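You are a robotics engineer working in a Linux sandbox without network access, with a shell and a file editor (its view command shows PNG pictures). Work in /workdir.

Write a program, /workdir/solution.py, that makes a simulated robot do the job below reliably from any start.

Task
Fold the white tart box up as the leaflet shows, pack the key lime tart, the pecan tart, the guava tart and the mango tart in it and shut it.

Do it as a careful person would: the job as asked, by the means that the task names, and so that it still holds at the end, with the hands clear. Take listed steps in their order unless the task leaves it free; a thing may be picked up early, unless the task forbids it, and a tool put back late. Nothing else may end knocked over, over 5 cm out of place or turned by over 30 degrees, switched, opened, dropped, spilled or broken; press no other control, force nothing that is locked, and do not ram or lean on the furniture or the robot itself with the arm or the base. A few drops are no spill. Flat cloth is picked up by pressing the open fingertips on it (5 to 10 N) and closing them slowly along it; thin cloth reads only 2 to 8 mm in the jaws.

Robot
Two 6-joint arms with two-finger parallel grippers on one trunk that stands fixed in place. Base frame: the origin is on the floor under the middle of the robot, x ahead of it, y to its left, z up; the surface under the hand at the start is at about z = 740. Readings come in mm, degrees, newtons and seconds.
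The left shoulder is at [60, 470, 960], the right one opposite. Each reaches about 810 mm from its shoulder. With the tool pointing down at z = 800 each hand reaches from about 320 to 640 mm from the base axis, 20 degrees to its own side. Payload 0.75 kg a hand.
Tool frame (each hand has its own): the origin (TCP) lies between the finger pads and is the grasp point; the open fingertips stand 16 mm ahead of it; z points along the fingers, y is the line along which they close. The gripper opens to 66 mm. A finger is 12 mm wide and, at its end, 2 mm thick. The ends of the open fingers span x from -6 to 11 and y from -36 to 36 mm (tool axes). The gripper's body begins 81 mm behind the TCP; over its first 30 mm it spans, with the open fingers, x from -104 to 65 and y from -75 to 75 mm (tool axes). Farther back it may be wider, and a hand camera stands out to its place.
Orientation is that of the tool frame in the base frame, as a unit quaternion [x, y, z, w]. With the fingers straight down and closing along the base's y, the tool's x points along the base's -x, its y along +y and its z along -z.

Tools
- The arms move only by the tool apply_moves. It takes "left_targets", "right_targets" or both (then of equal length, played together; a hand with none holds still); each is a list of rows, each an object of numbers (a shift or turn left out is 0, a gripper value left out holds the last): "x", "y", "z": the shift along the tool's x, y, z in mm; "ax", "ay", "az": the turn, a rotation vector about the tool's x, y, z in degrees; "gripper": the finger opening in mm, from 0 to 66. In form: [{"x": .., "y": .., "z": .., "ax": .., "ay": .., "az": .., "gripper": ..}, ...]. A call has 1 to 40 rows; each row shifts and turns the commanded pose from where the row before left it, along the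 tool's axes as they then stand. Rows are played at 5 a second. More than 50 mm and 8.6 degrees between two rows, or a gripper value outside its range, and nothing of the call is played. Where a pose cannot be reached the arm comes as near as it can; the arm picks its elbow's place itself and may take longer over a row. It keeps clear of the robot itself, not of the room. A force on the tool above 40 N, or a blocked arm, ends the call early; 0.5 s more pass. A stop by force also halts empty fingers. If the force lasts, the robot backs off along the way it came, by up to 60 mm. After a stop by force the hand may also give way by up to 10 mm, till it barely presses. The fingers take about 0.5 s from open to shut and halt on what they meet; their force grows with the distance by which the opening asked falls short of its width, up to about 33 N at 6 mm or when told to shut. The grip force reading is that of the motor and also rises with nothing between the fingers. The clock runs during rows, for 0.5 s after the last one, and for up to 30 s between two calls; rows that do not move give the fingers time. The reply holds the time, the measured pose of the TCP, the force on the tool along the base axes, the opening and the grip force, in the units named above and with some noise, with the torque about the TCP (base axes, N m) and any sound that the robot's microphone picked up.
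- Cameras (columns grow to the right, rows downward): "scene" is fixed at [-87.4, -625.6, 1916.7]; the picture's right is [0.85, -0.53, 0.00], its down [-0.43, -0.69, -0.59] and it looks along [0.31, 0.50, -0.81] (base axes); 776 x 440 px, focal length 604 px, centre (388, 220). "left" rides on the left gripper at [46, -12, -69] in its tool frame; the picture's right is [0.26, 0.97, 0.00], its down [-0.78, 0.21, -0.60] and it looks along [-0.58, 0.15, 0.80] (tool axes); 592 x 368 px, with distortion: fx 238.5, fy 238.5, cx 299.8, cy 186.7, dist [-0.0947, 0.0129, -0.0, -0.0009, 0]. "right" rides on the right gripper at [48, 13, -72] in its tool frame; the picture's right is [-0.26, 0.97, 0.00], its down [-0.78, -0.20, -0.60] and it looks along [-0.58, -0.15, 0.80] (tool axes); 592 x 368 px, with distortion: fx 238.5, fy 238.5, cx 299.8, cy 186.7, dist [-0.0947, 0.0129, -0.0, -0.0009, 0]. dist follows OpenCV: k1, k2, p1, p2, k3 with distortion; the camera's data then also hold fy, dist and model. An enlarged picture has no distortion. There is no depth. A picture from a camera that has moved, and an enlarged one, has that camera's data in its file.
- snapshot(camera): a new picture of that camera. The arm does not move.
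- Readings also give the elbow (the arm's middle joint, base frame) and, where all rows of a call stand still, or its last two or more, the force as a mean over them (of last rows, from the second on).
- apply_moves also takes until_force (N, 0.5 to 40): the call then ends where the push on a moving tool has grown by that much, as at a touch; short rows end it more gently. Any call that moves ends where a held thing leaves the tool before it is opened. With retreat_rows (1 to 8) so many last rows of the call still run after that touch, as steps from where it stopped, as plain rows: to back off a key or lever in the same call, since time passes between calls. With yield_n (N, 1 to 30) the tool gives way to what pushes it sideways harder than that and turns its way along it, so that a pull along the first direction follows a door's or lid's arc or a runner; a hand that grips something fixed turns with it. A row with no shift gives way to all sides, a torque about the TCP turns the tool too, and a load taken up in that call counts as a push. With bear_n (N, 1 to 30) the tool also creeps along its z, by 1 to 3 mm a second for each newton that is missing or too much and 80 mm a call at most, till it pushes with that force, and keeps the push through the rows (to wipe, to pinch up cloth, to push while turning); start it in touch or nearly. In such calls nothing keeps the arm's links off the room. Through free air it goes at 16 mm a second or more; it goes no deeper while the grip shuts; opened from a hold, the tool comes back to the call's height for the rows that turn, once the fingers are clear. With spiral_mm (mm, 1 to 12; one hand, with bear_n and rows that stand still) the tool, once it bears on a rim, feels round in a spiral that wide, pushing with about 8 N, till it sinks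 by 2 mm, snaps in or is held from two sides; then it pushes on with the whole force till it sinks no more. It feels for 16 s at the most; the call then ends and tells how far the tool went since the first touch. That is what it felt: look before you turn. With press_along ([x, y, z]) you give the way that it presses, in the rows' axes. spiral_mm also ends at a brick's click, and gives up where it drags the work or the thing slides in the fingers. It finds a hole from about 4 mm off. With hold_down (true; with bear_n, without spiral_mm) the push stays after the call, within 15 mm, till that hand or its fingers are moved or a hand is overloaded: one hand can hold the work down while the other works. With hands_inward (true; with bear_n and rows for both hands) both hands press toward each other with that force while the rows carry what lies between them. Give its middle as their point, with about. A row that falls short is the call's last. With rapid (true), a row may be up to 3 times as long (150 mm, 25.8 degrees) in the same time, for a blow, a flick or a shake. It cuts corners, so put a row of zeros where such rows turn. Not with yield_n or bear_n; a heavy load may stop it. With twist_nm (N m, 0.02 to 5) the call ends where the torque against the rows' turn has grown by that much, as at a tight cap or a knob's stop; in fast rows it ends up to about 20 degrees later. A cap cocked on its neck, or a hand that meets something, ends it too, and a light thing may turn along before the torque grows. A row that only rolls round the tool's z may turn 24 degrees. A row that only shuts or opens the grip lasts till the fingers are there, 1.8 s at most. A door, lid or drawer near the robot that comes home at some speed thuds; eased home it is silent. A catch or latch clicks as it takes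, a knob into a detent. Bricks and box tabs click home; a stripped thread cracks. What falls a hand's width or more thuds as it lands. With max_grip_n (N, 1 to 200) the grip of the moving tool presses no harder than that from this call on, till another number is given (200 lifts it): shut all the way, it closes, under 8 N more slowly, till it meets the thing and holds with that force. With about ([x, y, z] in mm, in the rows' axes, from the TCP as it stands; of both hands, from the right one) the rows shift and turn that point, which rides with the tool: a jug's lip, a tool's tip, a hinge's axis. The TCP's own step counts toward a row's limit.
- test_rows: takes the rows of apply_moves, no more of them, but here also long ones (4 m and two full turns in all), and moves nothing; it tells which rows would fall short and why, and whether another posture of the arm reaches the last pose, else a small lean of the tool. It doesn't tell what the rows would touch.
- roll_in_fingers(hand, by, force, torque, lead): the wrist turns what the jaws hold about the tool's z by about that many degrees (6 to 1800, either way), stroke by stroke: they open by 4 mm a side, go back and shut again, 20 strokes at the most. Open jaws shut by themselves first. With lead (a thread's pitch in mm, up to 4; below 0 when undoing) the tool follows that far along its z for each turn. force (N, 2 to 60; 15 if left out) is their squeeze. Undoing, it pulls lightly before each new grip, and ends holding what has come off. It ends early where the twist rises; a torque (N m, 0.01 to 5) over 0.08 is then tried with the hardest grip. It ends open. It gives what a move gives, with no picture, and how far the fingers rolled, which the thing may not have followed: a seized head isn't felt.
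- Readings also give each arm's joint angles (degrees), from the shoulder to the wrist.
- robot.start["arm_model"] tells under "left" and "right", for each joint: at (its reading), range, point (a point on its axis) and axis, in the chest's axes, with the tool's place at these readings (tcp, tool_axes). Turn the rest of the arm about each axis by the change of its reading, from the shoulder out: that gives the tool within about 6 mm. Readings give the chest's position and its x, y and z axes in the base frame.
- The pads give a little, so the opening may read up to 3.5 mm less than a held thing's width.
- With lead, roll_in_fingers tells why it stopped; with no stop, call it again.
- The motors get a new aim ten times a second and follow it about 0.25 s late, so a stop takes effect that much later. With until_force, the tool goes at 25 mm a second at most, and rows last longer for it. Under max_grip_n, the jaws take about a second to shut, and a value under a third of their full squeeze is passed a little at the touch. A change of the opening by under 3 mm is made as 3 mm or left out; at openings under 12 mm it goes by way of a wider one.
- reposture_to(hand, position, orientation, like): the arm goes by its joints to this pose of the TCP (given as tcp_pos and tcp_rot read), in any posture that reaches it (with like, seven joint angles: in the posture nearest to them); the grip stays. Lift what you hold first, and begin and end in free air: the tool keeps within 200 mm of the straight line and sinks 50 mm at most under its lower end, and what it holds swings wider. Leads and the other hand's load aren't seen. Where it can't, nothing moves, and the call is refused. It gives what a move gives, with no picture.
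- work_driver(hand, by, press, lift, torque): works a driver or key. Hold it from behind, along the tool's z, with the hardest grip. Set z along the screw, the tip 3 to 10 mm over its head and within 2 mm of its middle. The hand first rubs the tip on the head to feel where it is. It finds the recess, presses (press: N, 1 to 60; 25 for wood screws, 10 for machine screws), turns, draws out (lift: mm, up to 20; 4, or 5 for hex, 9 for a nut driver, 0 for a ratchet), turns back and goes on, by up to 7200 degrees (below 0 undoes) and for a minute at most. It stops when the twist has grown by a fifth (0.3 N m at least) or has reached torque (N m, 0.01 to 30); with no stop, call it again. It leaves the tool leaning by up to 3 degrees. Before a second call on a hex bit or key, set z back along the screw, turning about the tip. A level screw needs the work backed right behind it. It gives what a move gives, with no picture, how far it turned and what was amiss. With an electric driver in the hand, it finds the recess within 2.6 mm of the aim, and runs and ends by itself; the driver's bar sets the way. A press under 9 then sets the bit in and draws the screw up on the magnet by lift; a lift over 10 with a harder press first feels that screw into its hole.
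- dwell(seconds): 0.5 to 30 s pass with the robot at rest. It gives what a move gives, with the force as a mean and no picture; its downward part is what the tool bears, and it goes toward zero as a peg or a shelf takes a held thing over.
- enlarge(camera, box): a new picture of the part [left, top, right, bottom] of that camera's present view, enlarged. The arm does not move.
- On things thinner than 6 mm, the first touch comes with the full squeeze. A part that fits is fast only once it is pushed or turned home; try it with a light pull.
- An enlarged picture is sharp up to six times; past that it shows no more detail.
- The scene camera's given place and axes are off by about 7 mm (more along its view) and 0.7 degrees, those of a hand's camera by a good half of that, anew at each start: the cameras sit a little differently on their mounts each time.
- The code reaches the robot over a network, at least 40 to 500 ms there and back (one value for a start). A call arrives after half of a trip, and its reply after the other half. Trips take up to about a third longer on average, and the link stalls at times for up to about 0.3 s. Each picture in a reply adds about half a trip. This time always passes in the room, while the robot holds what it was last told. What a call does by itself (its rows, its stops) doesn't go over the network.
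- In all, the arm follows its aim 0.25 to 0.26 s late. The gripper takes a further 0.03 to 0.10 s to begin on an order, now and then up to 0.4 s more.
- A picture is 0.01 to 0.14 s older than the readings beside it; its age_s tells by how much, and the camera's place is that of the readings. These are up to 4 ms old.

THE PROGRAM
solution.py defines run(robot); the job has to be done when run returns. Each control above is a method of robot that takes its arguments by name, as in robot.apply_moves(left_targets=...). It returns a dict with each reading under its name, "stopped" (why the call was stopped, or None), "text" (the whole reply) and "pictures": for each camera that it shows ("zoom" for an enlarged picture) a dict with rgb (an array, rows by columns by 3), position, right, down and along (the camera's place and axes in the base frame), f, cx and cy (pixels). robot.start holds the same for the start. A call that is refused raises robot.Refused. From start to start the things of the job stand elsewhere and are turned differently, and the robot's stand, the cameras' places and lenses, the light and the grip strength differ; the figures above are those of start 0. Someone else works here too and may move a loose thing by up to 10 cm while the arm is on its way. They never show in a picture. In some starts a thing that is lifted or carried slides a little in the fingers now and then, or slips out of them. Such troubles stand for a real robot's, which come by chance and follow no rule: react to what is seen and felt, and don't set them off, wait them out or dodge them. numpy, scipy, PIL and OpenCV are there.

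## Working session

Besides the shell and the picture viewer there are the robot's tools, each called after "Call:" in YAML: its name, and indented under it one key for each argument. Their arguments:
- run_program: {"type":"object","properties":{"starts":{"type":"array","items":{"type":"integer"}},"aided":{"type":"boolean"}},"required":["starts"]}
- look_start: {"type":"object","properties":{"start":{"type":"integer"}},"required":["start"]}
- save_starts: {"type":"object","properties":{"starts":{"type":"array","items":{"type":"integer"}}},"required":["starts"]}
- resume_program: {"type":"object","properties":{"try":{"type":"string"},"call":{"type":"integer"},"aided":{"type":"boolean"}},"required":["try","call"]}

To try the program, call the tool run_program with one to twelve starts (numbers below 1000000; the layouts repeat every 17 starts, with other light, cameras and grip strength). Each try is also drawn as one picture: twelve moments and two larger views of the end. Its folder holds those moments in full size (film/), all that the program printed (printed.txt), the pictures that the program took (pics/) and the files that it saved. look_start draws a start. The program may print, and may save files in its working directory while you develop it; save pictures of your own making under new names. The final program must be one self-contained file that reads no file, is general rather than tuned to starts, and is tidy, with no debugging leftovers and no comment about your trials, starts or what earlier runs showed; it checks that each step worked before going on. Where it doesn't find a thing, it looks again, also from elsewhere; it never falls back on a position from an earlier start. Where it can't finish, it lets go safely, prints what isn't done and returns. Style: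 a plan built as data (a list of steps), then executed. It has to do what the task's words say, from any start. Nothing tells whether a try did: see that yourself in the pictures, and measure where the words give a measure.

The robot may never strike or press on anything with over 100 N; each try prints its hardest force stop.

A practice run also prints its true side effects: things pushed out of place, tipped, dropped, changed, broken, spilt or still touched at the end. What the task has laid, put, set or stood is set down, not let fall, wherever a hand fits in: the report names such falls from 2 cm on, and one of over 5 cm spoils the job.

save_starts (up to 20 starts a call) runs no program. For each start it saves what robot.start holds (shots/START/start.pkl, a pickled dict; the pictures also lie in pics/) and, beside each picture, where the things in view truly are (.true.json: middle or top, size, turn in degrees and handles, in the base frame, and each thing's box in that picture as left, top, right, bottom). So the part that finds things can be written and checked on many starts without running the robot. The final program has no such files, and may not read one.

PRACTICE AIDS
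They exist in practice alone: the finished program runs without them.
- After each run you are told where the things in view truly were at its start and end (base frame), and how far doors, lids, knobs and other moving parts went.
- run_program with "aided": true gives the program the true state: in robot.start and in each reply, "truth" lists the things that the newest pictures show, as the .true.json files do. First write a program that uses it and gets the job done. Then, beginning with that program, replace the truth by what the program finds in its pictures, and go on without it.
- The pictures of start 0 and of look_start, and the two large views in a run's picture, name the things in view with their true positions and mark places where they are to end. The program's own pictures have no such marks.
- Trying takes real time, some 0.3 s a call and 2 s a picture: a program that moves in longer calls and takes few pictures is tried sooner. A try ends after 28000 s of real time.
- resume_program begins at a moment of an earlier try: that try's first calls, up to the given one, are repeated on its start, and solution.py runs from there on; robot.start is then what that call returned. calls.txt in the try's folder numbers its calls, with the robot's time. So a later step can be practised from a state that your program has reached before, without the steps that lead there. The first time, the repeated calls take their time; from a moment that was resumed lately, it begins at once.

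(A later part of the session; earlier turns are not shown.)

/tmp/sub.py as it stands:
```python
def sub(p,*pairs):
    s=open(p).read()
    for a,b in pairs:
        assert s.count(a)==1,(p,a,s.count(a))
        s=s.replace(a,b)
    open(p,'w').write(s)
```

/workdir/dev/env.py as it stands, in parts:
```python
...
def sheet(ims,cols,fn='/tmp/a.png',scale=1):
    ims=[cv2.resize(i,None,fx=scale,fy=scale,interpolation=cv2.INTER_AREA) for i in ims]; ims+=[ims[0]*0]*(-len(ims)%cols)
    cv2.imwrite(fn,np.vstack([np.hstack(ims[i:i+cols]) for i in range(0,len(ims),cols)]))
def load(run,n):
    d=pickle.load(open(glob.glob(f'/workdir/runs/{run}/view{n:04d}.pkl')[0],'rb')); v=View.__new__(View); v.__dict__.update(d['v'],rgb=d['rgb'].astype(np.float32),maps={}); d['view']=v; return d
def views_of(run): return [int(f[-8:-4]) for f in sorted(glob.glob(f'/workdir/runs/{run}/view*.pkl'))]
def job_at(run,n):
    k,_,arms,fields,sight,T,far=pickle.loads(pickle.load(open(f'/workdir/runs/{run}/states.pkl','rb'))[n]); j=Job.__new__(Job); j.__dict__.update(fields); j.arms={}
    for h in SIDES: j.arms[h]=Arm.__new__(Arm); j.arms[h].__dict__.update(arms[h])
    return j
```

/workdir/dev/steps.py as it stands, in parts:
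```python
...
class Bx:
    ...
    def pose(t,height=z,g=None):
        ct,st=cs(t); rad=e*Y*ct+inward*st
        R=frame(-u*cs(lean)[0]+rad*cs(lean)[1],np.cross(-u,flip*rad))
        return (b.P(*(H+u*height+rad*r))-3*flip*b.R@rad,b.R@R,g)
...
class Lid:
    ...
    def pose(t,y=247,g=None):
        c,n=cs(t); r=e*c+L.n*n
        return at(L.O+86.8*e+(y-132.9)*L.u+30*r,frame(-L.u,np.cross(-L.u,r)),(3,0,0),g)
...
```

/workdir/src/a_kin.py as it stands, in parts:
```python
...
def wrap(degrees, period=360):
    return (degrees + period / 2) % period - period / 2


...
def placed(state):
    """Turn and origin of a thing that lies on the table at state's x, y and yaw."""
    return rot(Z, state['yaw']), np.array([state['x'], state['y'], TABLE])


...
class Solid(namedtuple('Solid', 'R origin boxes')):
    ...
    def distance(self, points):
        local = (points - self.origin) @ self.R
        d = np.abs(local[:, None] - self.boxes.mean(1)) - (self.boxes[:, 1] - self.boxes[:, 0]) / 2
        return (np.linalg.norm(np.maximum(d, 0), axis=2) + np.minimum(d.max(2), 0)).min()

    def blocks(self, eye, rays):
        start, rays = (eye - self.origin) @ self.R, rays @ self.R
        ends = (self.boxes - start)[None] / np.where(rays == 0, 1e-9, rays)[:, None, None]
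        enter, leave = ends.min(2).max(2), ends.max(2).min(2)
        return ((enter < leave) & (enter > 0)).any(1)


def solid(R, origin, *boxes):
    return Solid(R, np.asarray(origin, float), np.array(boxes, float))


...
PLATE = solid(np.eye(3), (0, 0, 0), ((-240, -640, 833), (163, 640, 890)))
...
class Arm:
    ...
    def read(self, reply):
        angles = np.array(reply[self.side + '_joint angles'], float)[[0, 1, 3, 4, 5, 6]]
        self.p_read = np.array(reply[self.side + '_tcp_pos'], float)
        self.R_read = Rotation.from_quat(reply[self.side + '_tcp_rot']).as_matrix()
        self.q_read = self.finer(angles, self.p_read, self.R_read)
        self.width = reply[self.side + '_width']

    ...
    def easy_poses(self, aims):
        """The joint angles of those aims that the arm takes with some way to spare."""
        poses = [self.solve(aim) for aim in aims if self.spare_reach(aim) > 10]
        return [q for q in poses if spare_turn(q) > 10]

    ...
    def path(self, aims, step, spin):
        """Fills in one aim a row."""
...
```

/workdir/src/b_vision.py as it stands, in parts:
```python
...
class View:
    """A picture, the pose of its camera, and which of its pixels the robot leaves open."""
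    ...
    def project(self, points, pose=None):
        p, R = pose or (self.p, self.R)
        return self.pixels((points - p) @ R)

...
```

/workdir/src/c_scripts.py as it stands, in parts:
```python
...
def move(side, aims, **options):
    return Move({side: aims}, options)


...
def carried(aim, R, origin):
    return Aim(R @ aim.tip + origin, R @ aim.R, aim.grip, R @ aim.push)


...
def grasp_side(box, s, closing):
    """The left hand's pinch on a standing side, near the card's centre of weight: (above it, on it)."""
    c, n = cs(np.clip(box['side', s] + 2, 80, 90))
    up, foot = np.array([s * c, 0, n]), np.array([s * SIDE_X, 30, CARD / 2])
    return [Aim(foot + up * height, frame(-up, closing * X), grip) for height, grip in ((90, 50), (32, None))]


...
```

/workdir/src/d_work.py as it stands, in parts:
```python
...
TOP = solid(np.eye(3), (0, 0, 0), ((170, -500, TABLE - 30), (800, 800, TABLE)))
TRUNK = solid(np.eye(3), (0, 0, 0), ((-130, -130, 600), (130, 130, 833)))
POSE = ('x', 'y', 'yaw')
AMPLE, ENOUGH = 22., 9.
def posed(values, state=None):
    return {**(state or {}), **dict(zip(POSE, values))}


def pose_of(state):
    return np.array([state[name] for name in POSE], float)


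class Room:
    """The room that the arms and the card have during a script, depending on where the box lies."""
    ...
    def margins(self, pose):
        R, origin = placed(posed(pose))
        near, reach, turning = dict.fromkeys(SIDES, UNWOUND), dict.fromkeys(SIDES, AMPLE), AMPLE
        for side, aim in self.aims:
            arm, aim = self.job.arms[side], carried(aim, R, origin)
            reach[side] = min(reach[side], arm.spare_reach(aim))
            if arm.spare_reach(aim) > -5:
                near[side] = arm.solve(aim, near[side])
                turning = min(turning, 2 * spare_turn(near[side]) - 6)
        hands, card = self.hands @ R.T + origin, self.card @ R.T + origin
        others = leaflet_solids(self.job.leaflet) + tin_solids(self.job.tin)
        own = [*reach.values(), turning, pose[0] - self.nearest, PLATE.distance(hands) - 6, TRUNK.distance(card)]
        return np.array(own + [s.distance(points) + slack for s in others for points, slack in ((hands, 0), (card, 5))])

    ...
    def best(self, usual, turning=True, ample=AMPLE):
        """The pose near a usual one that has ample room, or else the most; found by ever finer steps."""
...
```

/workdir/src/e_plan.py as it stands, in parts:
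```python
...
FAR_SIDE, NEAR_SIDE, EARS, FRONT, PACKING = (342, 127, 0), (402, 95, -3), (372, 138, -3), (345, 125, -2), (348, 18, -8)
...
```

```bash
cd /workdir; cat > /tmp/m2.py <<'E'
exec(open('/workdir/dev/env.py').read())
c=[]
for run in sorted(glob.glob('runs/07[67]_*')):
    run=os.path.basename(run)
    for n in views_of(run)[2:40]:
        d=pickle.load(open(f'runs/{run}/view{n:04d}.pkl','rb')); v=View.__new__(View); v.__dict__.update(d['v'])
        P=np.array([[30,0,720.]]); loc=((P-v.p)@v.R)[0]
        if v.side and loc[2]>0 and abs(loc[0]/loc[2])<.9 and abs(loc[1]/loc[2])<.55 and not PLATE.blocks(v.p,P-v.p)[0]: c.append((np.degrees(np.arctan2(v.p[1],v.p[0])),run,n,v.p))
c.sort(key=lambda t:t[0]); ims=[]
print(len(c),[round(x[0]) for x in c])
for a,run,n,p in [c[i] for i in np.linspace(0,len(c)-1,6).astype(int)]:
    print(round(a),run,n,p); v=load(run,n)['view']; im=np.clip((v.rgb[...,::-1]/255)**.5*255,0,255).astype(np.uint8).copy()
    im=cv2.resize(im,None,fx=2,fy=2)
    for r,col in ((80,(0,255,255)),(50,(0,0,255))):
        for sx,sy in ((1,1),(1,-1),(-1,1),(-1,-1)):
            pts=np.array([(sx*r,sy*r,z) for z in range(600,830,15)],float)
            for u in v.project(pts): cv2.circle(im,tuple(np.clip(u*2,-1999,1999).astype(int).tolist()),1,col,-1)
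    u=(v.project(np.array([[30,0,720.]]))[0]*2).astype(int)
    im=cv2.copyMakeBorder(im,400,400,400,400,cv2.BORDER_CONSTANT)
    ims.append(im[u[1]+400-220:u[1]+400+220,u[0]+400-250:u[0]+400+250])
sheet(ims,3)
E
python3 /tmp/m2.py
```

```text
35 [5, 5, 5, 6, 6, 7, 10, 11, 12, 13, 14, 19, 20, 20, 20, 21, 21, 22, 22, 25, 25, 28, 29, 29, 32, 32, 33, 35, 36, 39, 40, 40, 40, 41, 45]
5 077_start206 16 [378.8  30.1 903.5]
10 077_start204 22 [328.2  59.7 970.3]
20 076_start132 47 [427.4 154.9 897.8]
25 077_start204 5 [411.  195.1 899.6]
35 077_start206 5 [312.4 217.7 904. ]
45 076_start126 5 [311.2 315.2 904.5]
```

View /tmp/a.png

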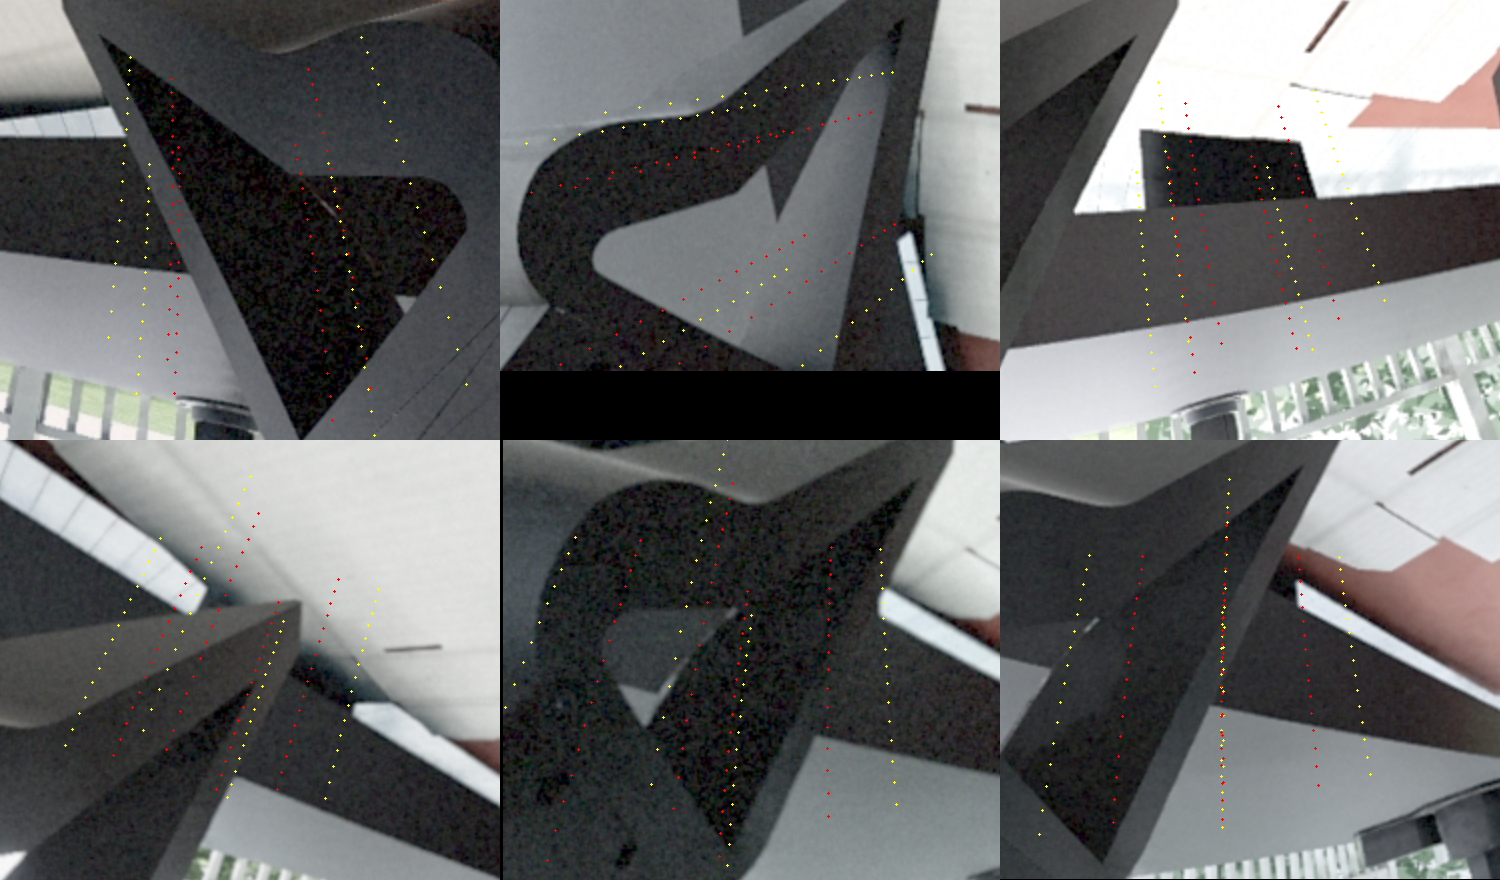

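```bash
cd /workdir; cat > /tmp/m3.py <<'E'
exec(open('/workdir/dev/env.py').read())
c=[]
for run in sorted(glob.glob('runs/07[3-7]_*')):
    run=os.path.basename(run)
    for n in views_of(run)[2:60]:
        d=pickle.load(open(f'runs/{run}/view{n:04d}.pkl','rb')); v=View.__new__(View); v.__dict__.update(d['v'])
        if not v.side or v.p[2]>1000: continue
        P=np.array([[0,-100,735.],[0,100,735.],[0,0,735]]); loc=((P-v.p)@v.R)
        if (loc[:,2]>0).all() and not PLATE.blocks(v.p,P-v.p).any():
            uv=v.project(P)
            if (uv>5).all() and (uv<(587,363)).all():
                c.append((v.open[uv[:,1].astype(int),uv[:,0].astype(int)].astype(bool).sum(),run,n,v.p))
print(len(c)); c.sort(key=lambda t:-t[0]); ims=[]
for a,run,n,p in c[:12]:
    print(a,run,n,p); v=load(run,n)['view']
    # unwarp on the plane x=0
    ys,zs=np.meshgrid(np.arange(200,-200,-1.),np.arange(860,560,-1.))
    uv=v.project(np.c_[np.zeros(ys.size),ys.ravel(),zs.ravel()]).astype(np.float32).reshape(*ys.shape,2)
    im=cv2.remap(np.clip((v.rgb[...,::-1]/255)**.6*255,0,255).astype(np.uint8),uv[...,0],uv[...,1],cv2.INTER_LINEAR)
    for y in range(0,400,50): cv2.line(im,(y,0),(y,12),(0,255,255)); cv2.line(im,(y,288),(y,300),(0,255,255))
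    cv2.putText(im,str(p.round()),(5,30),0,.5,(0,255,0)); ims.append(im)
sheet(ims,4)
E
python3 /tmp/m3.py
```

```text
81
3 075_start110 35 [474.  135.2 902.9]
3 075_start118 11 [431.1 449.6 904.2]
3 076_start110 35 [473.7 135.3 903.5]
3 076_start132 12 [498.9 120.1 900.9]
3 076_start132 47 [427.4 154.9 897.8]
3 076_start134 45 [386.6 294.4 901.3]
3 076_start134 57 [391.2 220.5 904.5]
3 076_start134 69 [478.4  90.3 909.4]
3 077_start200 46 [420.7 147.8 896.8]
3 077_start201 11 [578.  302.2 908.1]
3 077_start202 44 [393.8 293.8 898.7]
3 077_start202 56 [393.7 207.2 898.7]
```

View /tmp/a.png

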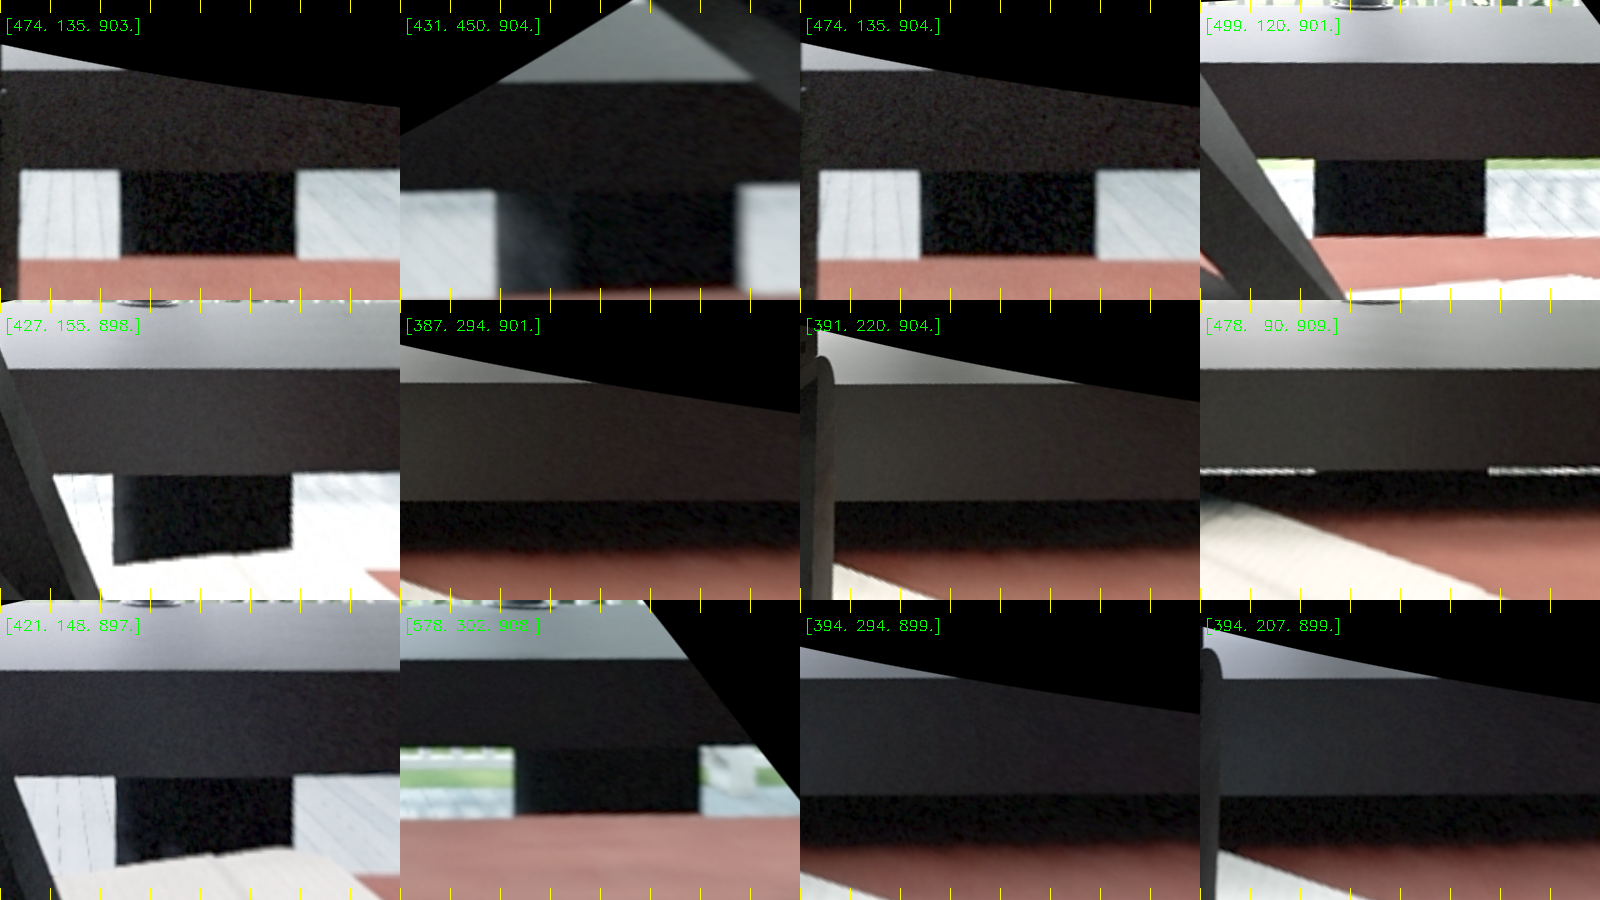

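```bash
cd /workdir; cat /tmp/sub.py; python3 - <<'E'
exec(open('/tmp/sub.py').read())
sub('src/d_work.py',
("TRUNK = solid(np.eye(3), (0, 0, 0), ((-130, -130, 600), (130, 130, 833)))\n","TRUNK_RADIUS = 85.\n"),
("""        own = [*reach.values(), turning, pose[0] - self.nearest, PLATE.distance(hands) - 6, TRUNK.distance(card)]
""","""        from_trunk = np.linalg.norm(card[:, :2], axis=1).min() - TRUNK_RADIUS
        own = [*reach.values(), turning, pose[0] - self.nearest, PLATE.distance(hands) - 6, from_trunk]
"""))
E
cat dev/mock.py; grep -n "def tin_solids" -A8 src/b_vision.py;  grep -n "def leaflet_solids" -A8 src/b_vision.py; python3 /tmp/l.py
```

```text
def sub(p,*pairs):
    s=open(p).read()
    for a,b in pairs:
        assert s.count(a)==1,(p,a,s.count(a))
        s=s.replace(a,b)
    open(p,'w').write(s)
# offline run of the planner with ideal perception: python3 dev/mock.py layout...
exec(open('/workdir/dev/env.py').read())
import traceback
L=pickle.load(open('/workdir/dev/layouts.pkl','rb')); V='-v' in sys.argv
NEXT={}
class Mock:
    class Refused(Exception): pass
    def __init__(s,k): s.start=pickle.load(open(f'/workdir/shots/{k}/start.pkl','rb')); s.t=0
    def apply_moves(s,**kw):
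        for h in SIDES:
            for r in kw.get(h+'_targets',[]):
                assert np.linalg.norm([r[k] for k in 'xyz'])<=50 and np.linalg.norm([r[k] for k in('ax','ay','az')])<=8.6
                if 'gripper' in r: J.arms[h].width=43 if kw.get('max_grip_n')==3.5 else max(1,r['gripper'])
        J.clicks+=kw.get('max_grip_n')==10; s.t+=0.2*len(kw.get('left_targets') or kw['right_targets'])+0.9
        for a in J.arms.values(): a.q_read=NEXT.get(a.side,a.q_read)
        return dict(stopped=None,text='heard: click' if kw.get('max_grip_n')==10 else '')
    def dwell(s,seconds): s.t+=seconds; return {}
def learn(s): s.q_read=s.q
Arm.learn=learn
_rows=Arm.rows
def rows(s,path):
    out=_rows(s,path); NEXT[s.side]=out[-1][1][0]
    if S['free']:
        return out
    o=J.other(s.side); things=[PLATE]+(leaflet_solids(J.leaflet) if J.leaflet else [])
    for r,st in out[::3]+out[-1:]:
        own=s.solids(st[0],r.get('gripper'))
        for n,g in (('fixed',gap(own,things)),('arms',gap(own,o.solids()) if not S['both'] else 99),('turn',spare_turn(st[0]))):
            if g<S['min'].get(n,(99,))[0]: S['min'][n]=(round(g),S['step'])
    return out
Arm.rows=rows
_go=Rig.go
def go(s,aims,*a,**k): S['both']=len(aims)>1; _go(s,aims,*a,**k)
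Rig.go=go
def look(s,creases=(),also=()):
    eyes=ON_LID if 20<s.box['back']<70 else ON_BASE; o=placed(s.box)[1]
    for side,(eye,t) in eyes.items():
        s.vantage(side,o+eye,o+t); d=np.linalg.norm(s.arms[side].camera(s.arms[side].q)[0]-o-eye)
        if d>5 and V: print('    vantage off',side,round(d))
    s.robot.t+=2; return True
Job.look=look; Job.glance=lambda s,side:None; Rig.view=lambda s,*a:None
_drag=Job.drag; _carry=Job.carry
def drag(s,goal):
    _drag(s,goal); d=goal-spot(s.box); s.box=posed(spot(s.box)+unit(d)*min(np.linalg.norm(d),110)*0.8,s.box); S['moves'].append('d')
    if V: print('    drag',pose_of(s.box))
def carry(s,goal,st):
    _carry(s,goal,st); S['moves'].append('c')
    if V: print('    carry',goal)
Job.drag,Job.carry=drag,carry
_route=Job.route
def route(s,room,goal):
    m,p=_route(s,room,goal)
    if V and len(p)>8: print('    route',round(m),np.array(p)[::2].round().astype(int).tolist())
    return m,p
Job.route=route
def find_leaflet(j): j.leaflet=L[K]['leaflet']
def find_blank(j): j.box={**dict.fromkeys(BOX.names[1:],0.),**L[K]['box']}
def calibrate_arms(j,n=5):
    ms=[]
    for side,arm in j.arms.items():
        j.retire(j.other(side).side)
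        qs=varied_poses(j,side,n); S['moves'].append(str(len(qs)))
        for q in qs:
            j.travel(side,Aim(*arm.tip(q),66)); v=View.__new__(View); v.side,v.q=side,q; ms.append(Match(v,0,0,0,0))
            if '-c' in sys.argv: print('    cal',side,q.round(),(arm.camera(q)[0]-placed(j.box)[1]).round())
    j.sightings.append((j.box,ms))
def measure_leaflet(j):
    R,origin=placed(j.leaflet); [j.view_from('left',(300,origin[1]+y,1000),origin+R@(40,y,80)) for y in (-90,90)]
def find_tin(j):
    next(over_tin(j)); j.tin=j.tin or dict(L[K]['tin']); j.tin_home=j.tin_home or j.tin
def refine(thing,views,state,*a): return Fit(state,1,99,[])
def find_tarts(view,around,spread):
    R,o=placed(J.tin); return [dict(posed((*(o+R@(x,y,0))[:2],0)),flavour=n) for n,(x,y) in zip(FLAVOURS,((-41,-41),(41,-41),(41,41),(-41,41)))]
def packed(j,k): return True
def is_shut(j): j.box.update(back=90,lid=90,flap=90); return True
SURVEY=[s._replace(act=globals().get(s.act.__name__,s.act)) for s in SURVEY]
_attempt=attempt
def attempt(j,step):
    S['step']=step.name
    if V: print(step.name,round(j.robot.t))
    return _attempt(j,step)
for K in [int(a) for a in sys.argv[1:] if a[0]!='-']:
    NEXT.clear(); S=dict(min={},free='-f' in sys.argv,moves=[],step=''); t=time.time(); J=Job(Mock(K))
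    ok=execute(J,SURVEY) or execute(J,plan(1 if abs(wrap(J.box['yaw']))<90 else -1)+TIDYING) or 'ok'
    print(K,ok,round(J.robot.t),'s sim',round(time.time()-t),'s cpu',''.join(S['moves']),S['min'],flush=True)
145:def tin_solids(state):
146-    return [solid(*placed(state), ((-85, -85, -60), (85, 85, 8)), ((-68, -68, 0), (68, 68, 25)))]
147-
148-
149-CARD = 3.  # its thickness
150-SIDE_X, WING_X, FRONT_Y, BACK_Y = 91.4, 86.8, -83.2, 79.8  # creases, from the middle of the base
151-WALL, LID = 53.1, 153.1  # from crease to crease
152-TABLE_EDGE = (180, 240)  # the least and greatest x at which the table may begin
153-TABLE_END = 700.  # it reaches at least this far to the left
140:def leaflet_solids(state):
141-    R, origin = placed(state)
142-    return [solid(R @ rot(Y, 28.7), origin, ((0, -213, 0), (170, 213, 305)))]
143-
144-
145-def tin_solids(state):
146-    return [solid(*placed(state), ((-85, -85, -60), (85, 85, 8)), ((-68, -68, 0), (68, 68, 25)))]
147-
148-
077_start202 5 0.9 22 2 [ 342.  228. -225.] -211 [ 22.  22.  16.  96.   7. -12. 123.  20. 220.  45.] jump 178 1.9
077_start202 5 0.9 22 2 [308. -55. -71.] 149 [ 22.  22.  22.  75.   7.  21. 123.  19. 239.  53.] jump 41 2.2
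077_start202 5 0.9 30 2 [ 377.  118. -222.] -211 [ 22.  22.  16.  78.   7. -16. 123.  19. 213.  45.] jump 220 4.1
077_start202 5 0.9 30 2 [306. -72. -68.] 149 [ 22.  22.  22.  80.   7.  29. 123.  27. 214.  27.] jump 54 2.9
077_start202 5 0.9 22 5 [ 372.  134. -222.] -211 [ 22.  22.  16.  94.   7. -13. 123.  19. 228.  45.] jump 171 3.1
077_start202 5 0.9 22 5 [308. -54. -71.] 149 [ 22.  22.  22.  78.   7.  20. 123.  18. 241.  53.] jump 33 3.4
077_start202 10 0.9 22 3 [ 340.  239. -220.] -211 [ 22.  22.  16.  95.   7.  -3. 123.  20. 242.  45.] jump 104 1.3
077_start202 10 0.9 22 3 [308. -51. -46.] 149 [ 22.  22.  22.  83.   7.  17. 123.  17. 241.  53.] jump 51 1.5
077_start212 5 0.9 22 2 [ 418.  147. -243.] -193 [ 22.  22.  22. 122.   7.  20. 181.  57. 228.  39.] jump 19 1.4
077_start212 5 0.9 22 2 [323. 127. -84.] 167 [ 22.  22.  22. 101.   7.  53. 184.  22. 275.  41.] jump 13 1.1
077_start212 5 0.9 30 2 [ 424.  154. -241.] -193 [ 22.  22.  22. 122.   7.  28. 175.  51. 236.  39.] jump 27 3.6
077_start212 5 0.9 30 2 [316. 127. -80.] 167 [ 22.  22.  22.  94.   7.  46. 184.  29. 275.  41.] jump 21 3.0
077_start212 5 0.9 22 5 [ 419.  147. -248.] -193 [ 22.  22.  22. 122.   7.  21. 179.  55. 229.  39.] jump 19 2.2
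077_start212 5 0.9 22 5 [ 327.  127. -113.] 167 [ 22.  22.  22. 102.   7.  53. 184.  22. 275.  41.] jump 13 1.6
077_start212 10 0.9 22 3 [ 418.  145. -250.] -193 [ 22.  22.  22. 122.   7.  19. 181.  57. 227.  39.] jump 22 0.7
077_start212 10 0.9 22 3 [ 323.  127. -102.] 167 [ 22.  22.  22. 102.   7.  53. 184.  22. 275.  41.] jump 11 0.6
```

```bash
cd /workdir; python3 - <<'E'
import json,glob
for s in range(17):
    f=glob.glob(f'shots/{s}/**/*scene*.true.json',recursive=True)
    d=json.load(open(f[0]))
    if s==0: print(json.dumps(d)[:2500])
    break
E
```

```text
{"time_s": 0.0, "things": [{"name": "white tart box", "centre": [299.0, 94.0, 741.0], "size": [183.0, 163.0, 3.0], "yaw": -17.0, "tilt": 0, "foot_top_z": [740.0, 743.0], "box": [329, 201, 422, 273]}, {"name": "key lime tart", "centre": [305.0, -349.0, 754.0], "size": [51.0, 50.0, 20.0], "yaw": 12.0, "tilt": 0, "foot_top_z": [744.0, 764.0]}, {"name": "white tart box inside", "top": [300.0, 95.0, 743.0], "size": [156.0, 126.0], "yaw": -17.0}, {"name": "pecan tart", "centre": [385.0, -333.0, 754.0], "size": [51.0, 50.0, 20.0], "yaw": 37.0, "tilt": 0, "foot_top_z": [744.0, 764.0], "box": [517, 352, 534, 369]}, {"name": "guava tart", "centre": [288.0, -269.0, 754.0], "size": [51.0, 50.0, 20.0], "yaw": 62.0, "tilt": 0, "foot_top_z": [744.0, 764.0], "box": [451, 344, 476, 357]}, {"name": "mango tart", "centre": [369.0, -252.0, 754.0], "size": [51.0, 50.0, 20.0], "yaw": 87.0, "tilt": 0, "foot_top_z": [744.0, 764.0], "box": [477, 319, 501, 342]}, {"name": "white tart box front wall", "centre": [268.0, -10.0, 741.0], "moves": "turns", "axis": [-0.96, 0.29, 0.0], "pivot": [276.0, 16.0, 741.0], "now": -0.0, "shut_open": [90.0, 0.0], "box": [351, 255, 430, 290]}, {"name": "white tart box wall top", "centre": [260.0,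 -39.0, 741.0], "moves": "turns", "axis": [-0.96, 0.29, 0.0], "pivot": [261.0, -35.0, 741.0], "now": -0.0, "shut_open": [90.0, 0.0], "box": [363, 274, 429, 293]}, {"name": "white tart box inner wall", "centre": [251.0, -67.0, 741.0], "handles": [[246.0, -84.0, 741.0]], "moves": "turns", "axis": [-0.96, 0.29, 0.0], "pivot": [259.0, -42.0, 741.0], "now": -0.0, "shut_open": [90.0, 0.0], "box": [365, 276, 435, 313]}, {"name": "white tart box right front ear", "centre": [382.0, -43.0, 741.0], "handles": [[371.0, -63.0, 741.0]], "moves": "turns", "axis": [-0.96, 0.29, 0.0], "pivot": [391.0, -15.0, 741.0], "now": -0.0, "shut_open": [90.0, 0.0], "box": [423, 248, 448, 275]}, {"name": "white tart box right side", "centre": [413.0, 60.0, 741.0], "moves": "turns", "axis": [-0.29, -0.96, 0.0], "pivot": [387.0, 68.0, 741.0], "now": 0.0, "shut_open": [90.0, 0.0], "box": [402, 198, 443, 254]}, {"name": "white tart box left side", "centre": [186.0, 128.0, 741.0], "moves": "turns", "axis": [0.29, 0.96, 0.0], "pivot": [212.0, 120.0, 741.0], "now": -0.0, "shut_open": [90.0, 0.0], "box": [316, 220, 341, 259]}, {"name": "white tart box back wall", "centre": [330.0, 198.0, 741.0], "moves": "turns", "axis": [0.96, -0.29, 0.0], "pivot": [323.0, 172.0, 741.0], "now": -0.0, "shut_ope
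```

```bash
cd /workdir; cat > /tmp/l2.py <<'E'
exec(open('/workdir/dev/env.py').read())
L=pickle.load(open('/workdir/dev/layouts.pkl','rb'))
for k in range(17): print(k,{n:pose_of(L[k][n]).round().tolist() for n in ('box','leaflet','tin')})
def route(self, room, goal, da, keep, ample):
    here = pose_of(self.box)
    count = int(max(np.linalg.norm(goal[:2] - here[:2]) / 50, abs(goal[2] - here[2]) / da)) + 1
    poses, aside = [], np.zeros(3)
    for k in range(1, count):
        direct = here + (goal - here) * k / count
        poses.append(room.best(direct + keep * aside, False, ample))
        aside = poses[-1] - direct
    poses=[here]+poses+[goal]
    return poses
for run in ('077_start202',):
    st=pickle.load(open(f'runs/{run}/states.pkl','rb'))
    n=[k for k in st if pickle.loads(st[k])[0] in (8,)][0]
    j=job_at(run,n); print(pose_of(j.box),pose_of(j.tin))
    goal=np.array(FAR_SIDE,float); turned=wrap(goal[2]-j.box['yaw'])
    for tin in ((520,-310),(520,-250),(520,-200),(440,-260),(360,-260),(300,-260)):
     j.tin=posed((*tin,0))
     for da,keep,ample in ((5,.9,22),):
      for s,closing,more in itertools.product([s for s in (1,-1) if j.box['side',s]>70],(1,-1),(turned,turned-np.sign(turned)*360)):
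        above,on=grasp_side(j.box,s,closing); room=Room(j,[move('left',[above,on])],220)
        start=j.arms['left'].easy_poses([carried(on,*placed(j.box))])
        if start and abs(more)<230 and abs(start[0][5]+more)<200:
            t=time.time(); P=route(j,room,np.r_[goal[:2],j.box['yaw']+more],da,keep,ample)
            M=np.array([room.margins(p) for a,b in zip(P,P[1:]) for p in np.linspace(a,b,6)])
            print(tin,round(more),M.min(0).round(),'jump',round(max(np.linalg.norm((a-b)[:2]) for a,b in zip(P,P[1:]))),round(time.time()-t,1))
E
python3 /tmp/l2.py
```

```text
0 {'box': [300.0, 95.0, -17.0], 'leaflet': [612.0, 213.0, 0.0], 'tin': [337.0, -301.0, 12.0]}
1 {'box': [334.0, 129.0, -12.0], 'leaflet': [611.0, 46.0, -5.0], 'tin': [470.0, -213.0, -94.0]}
2 {'box': [295.0, 150.0, 10.0], 'leaflet': [611.0, 114.0, -11.0], 'tin': [439.0, -277.0, 34.0]}
3 {'box': [311.0, 53.0, 20.0], 'leaflet': [539.0, 58.0, -9.0], 'tin': [345.0, -303.0, 90.0]}
4 {'box': [425.0, 147.0, -8.0], 'leaflet': [689.0, 235.0, 12.0], 'tin': [410.0, -357.0, 149.0]}
5 {'box': [361.0, 249.0, 9.0], 'leaflet': [606.0, 261.0, 4.0], 'tin': [374.0, -107.0, -137.0]}
6 {'box': [417.0, 78.0, 1.0], 'leaflet': [637.0, 277.0, 10.0], 'tin': [476.0, -229.0, 166.0]}
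7 {'box': [312.0, 231.0, 13.0], 'leaflet': [625.0, 344.0, 3.0], 'tin': [394.0, -147.0, 96.0]}
8 {'box': [410.0, 142.0, -167.0], 'leaflet': [671.0, 20.0, -3.0], 'tin': [505.0, -332.0, 82.0]}
9 {'box': [428.0, 93.0, 15.0], 'leaflet': [626.0, 59.0, -7.0], 'tin': [454.0, -327.0, 30.0]}
10 {'box': [303.0, 132.0, -21.0], 'leaflet': [598.0, 140.0, 3.0], 'tin': [453.0, -293.0, 97.0]}
11 {'box': [302.0, 157.0, -10.0], 'leaflet': [519.0, 208.0, -12.0], 'tin': [464.0, -158.0, -62.0]}
12 {'box': [319.0, 137.0, 11.0], 'leaflet': [626.0, 281.0, -9.0], 'tin': [450.0, -280.0, 0.0]}
13 {'box': [410.0, 74.0, -7.0], 'leaflet': [690.0, 235.0, -5.0], 'tin': [490.0, -218.0, 113.0]}
14 {'box': [502.0, 266.0, 3.0], 'leaflet': [683.0, 332.0, -6.0], 'tin': [363.0, -33.0, -111.0]}
15 {'box': [333.0, 290.0, -155.0], 'leaflet': [544.0, 323.0, 17.0], 'tin': [351.0, -193.0, 126.0]}
16 {'box': [416.0, 367.0, 17.0], 'leaflet': [646.0, 245.0, -3.0], 'tin': [427.0, -82.0, -61.0]}
[ 330.3  140.8 -148.6] [ 355.4 -198.7    1.8]
(520, -310) -211 [ 11.  22.  16. 102.   7. -16. 123.  12. 191.  45.] jump 205 0.9
(520, -310) 149 [ 22.  22.  22.  70.   7.  20. 123.  15. 242.  53.] jump 87 1.1
(520, -250) -211 [ 10.  22.  16.  95.   7. -18. 123.  13. 136.  -3.] jump 209 1.1
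(520, -250) 149 [ 22.  22.  22.  68.   7.  16. 118.  12. 198.  -3.] jump 80 1.1
(520, -200) -211 [ 10.  22.  16.  61.   7. -16. 123.  11.  98.  -3.] jump 201 1.1
(520, -200) 149 [ 22.  22.  22.   9.   7.   3. 110.  -2. 200.  -3.] jump 132 1.1
(440, -260) -211 [ 10.  22.  16. 101.   7. -16. 118.  11. 146.   3.] jump 196 1.1
(440, -260) 149 [ 22.  22.  22.  68.   7.  12. 121.   6. 192.   3.] jump 60 1.1
(360, -260) -211 [ 10.  22.  16. 102.   7. -17. 118.  12. 146.   3.] jump 205 1.2
(360, -260) 149 [ 22.  22.  22.  66.   7.   5. 123.   3. 205.   3.] jump 59 1.0
(300, -260) -211 [ 11.  22.  16. 102.   7. -17. 105.  13. 155.  14.] jump 205 1.2
(300, -260) 149 [ 22.  22.  22.  68.   7.   6. 123.  -0. 209.  11.] jump 60 1.0
```

```bash
cd /workdir; sed -i 's/^for k in range(17).*$//; s/for tin in (.*):$/for tin in ((520,-300),(490,-300),(440,-300),(350,-300),(300,-300)):/; s/((5,.9,22),)/((5,.9,22),(10,.7,15),(7,.8,22))/; s/if start and abs(more)<230/if start and more>0 and abs(more)<230/' /tmp/l2.py; python3 /tmp/l2.py
```

```text
[ 330.3  140.8 -148.6] [ 355.4 -198.7    1.8]
(520, -300) 149 [ 22.  22.  22.  70.   7.  20. 123.  15. 234.  43.] jump 87 1.1
(520, -300) 149 [ 22.  22.  22.  11.   7.   1. 123.  -0. 304.  43.] jump 107 0.6
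(520, -300) 149 [ 22.  22.  22.  38.   7.  -7. 123.  -0. 258.  43.] jump 143 0.8
(490, -300) 149 [ 22.  22.  22.  70.   7.  20. 123.  15. 223.  32.] jump 87 1.1
(490, -300) 149 [ 22.  22.  22.  11.   7.   1. 123.  -0. 292.  43.] jump 107 0.6
(490, -300) 149 [ 22.  22.  22.  38.   7.  -7. 123.  -0. 244.  34.] jump 143 0.8
(440, -300) 149 [ 22.  22.  22.  70.   7.  20. 123.  15. 207.  20.] jump 81 1.0
(440, -300) 149 [ 22.  22.  22.  11.   7.   1. 123.  -0. 276.  43.] jump 107 0.6
(440, -300) 149 [ 22.  22.  22.  38.   7.  -7. 123.  -0. 231.  17.] jump 143 0.8
(350, -300) 149 [ 22.  22.  22.  67.   7.  13. 123.   9. 214.  13.] jump 76 1.0
(350, -300) 149 [ 22.  22.  22.  11.   7.   1. 123.  -0. 267.  40.] jump 107 0.6
(350, -300) 149 [ 22.  22.  22.  38.   7.  -6. 123.  -0. 240.  14.] jump 138 0.8
(300, -300) 149 [ 22.  22.  22.  67.   7.  12. 123.   1. 220.  14.] jump 74 1.0
(300, -300) 149 [ 22.  22.  22.  11.   7.   1. 123.  -0. 267.  37.] jump 107 0.6
(300, -300) 149 [ 22.  22.  22.  38.   7.  -6. 123.  -0. 244.  19.] jump 136 0.8
```

```bash
cd /workdir; cat > /tmp/l3.py <<'E'
exec(open('/workdir/dev/env.py').read())
def route(self, room, goal, da, keep, ample, IT):
    here = pose_of(self.box)
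    count = int(max(np.linalg.norm(goal[:2] - here[:2]) / 50, abs(goal[2] - here[2]) / da)) + 1
    poses, aside = [], np.zeros(3)
    for k in range(1, count):
        direct = here + (goal - here) * k / count
        poses.append(room.best(direct + keep * aside, False, ample))
        aside = poses[-1] - direct
    poses=[here]+poses+[goal]
    for _ in range(IT):
        for k in range(1,count): poses[k]=room.best((poses[k-1]+poses[k+1])/2,False,ample)
    return poses
run='077_start202'
st=pickle.load(open(f'runs/{run}/states.pkl','rb'))
n=[k for k in st if pickle.loads(st[k])[0] in (8,)][0]
j=job_at(run,n); p0=pose_of(j.box); l0=pose_of(j.leaflet); rng=np.random.default_rng(0)
j.tin=posed((490,-300,0))
for i in range(10):
    j.box=posed(p0+rng.uniform(-1,1,3)*(12,35,12),j.box); j.leaflet=posed(l0+rng.normal(size=3)*(3,3,.7))
    goal=np.array(FAR_SIDE,float); turned=wrap(goal[2]-j.box['yaw']); out=[]
    for cfg in ((5,.9,22,0),(5,.9,22,2),(5,.9,30,2),(5,1,26,2),(4,.9,26,2)):
      for s,closing,more in itertools.product([s for s in (1,-1) if j.box['side',s]>70],(1,-1),(turned,)):
        above,on=grasp_side(j.box,s,closing); room=Room(j,[move('left',[above,on])],220)
        start=j.arms['left'].easy_poses([carried(on,*placed(j.box))])
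        if start and abs(more)<230 and abs(start[0][5]+more)<200:
            t=time.time(); P=route(j,room,np.r_[goal[:2],j.box['yaw']+more],*cfg)
            M=np.array([room.margins(p) for a,b in zip(P,P[1:]) for p in np.linspace(a,b,6)]).min(0)
            out.append(f'{M[5]:.0f}/{M[7]:.0f}/{M[9]:.0f} j{max(np.linalg.norm((a-b)[:2]) for a,b in zip(P,P[1:])):.0f} {time.time()-t:.0f}s')
    print(pose_of(j.box).round(),' | '.join(out))
E
python3 /tmp/l3.py
```

```text
[ 334.  125. -160.] 19/17/17 j86 1s | 20/19/17 j41 2s | 27/24/17 j47 3s | -15/2/17 j168 3s | 25/21/17 j40 4s
[ 333.  157. -148.] 18/16/22 j96 1s | 20/17/21 j45 2s | -13/-1/23 j189 3s | 24/21/22 j53 3s | 24/20/21 j55 4s
[ 339.  108. -143.] 22/14/23 j89 1s | 21/18/22 j43 2s | 27/23/23 j54 3s | 25/21/21 j49 3s | 25/21/22 j42 4s
[ 325.  135. -160.] 20/17/27 j80 1s | 19/18/27 j39 2s | 27/25/24 j47 3s | 25/24/23 j49 3s | 24/21/25 j44 4s
[ 333.  133. -137.] 14/13/23 j91 1s | 20/16/22 j43 2s | 27/22/22 j59 3s | 25/22/22 j49 3s | 25/22/22 j42 3s
[ 335.  133. -157.] 18/16/23 j83 1s | 19/16/23 j40 2s | 28/25/23 j47 3s | 24/22/23 j49 3s | 24/23/23 j45 4s
[ 330.  168. -138.] 5/0/44 j98 1s | -6/1/42 j126 3s | 27/25/25 j69 3s | 18/21/23 j61 3s | 20/22/25 j42 3s
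[ 333.  129. -151.] 21/16/27 j79 1s | 21/17/27 j38 2s | 28/24/24 j47 3s | 25/22/23 j48 3s | 24/21/25 j40 4s
[ 320.  164. -142.] 15/16/25 j93 1s | 15/17/26 j55 2s | -12/0/23 j179 3s | -12/1/21 j179 3s | 24/19/21 j73 4s
[ 326.  116. -150.] 17/17/16 j84 1s | 17/18/16 j41 2s | 27/24/16 j49 3s | 25/24/16 j49 3s | 24/21/16 j52 4s
```

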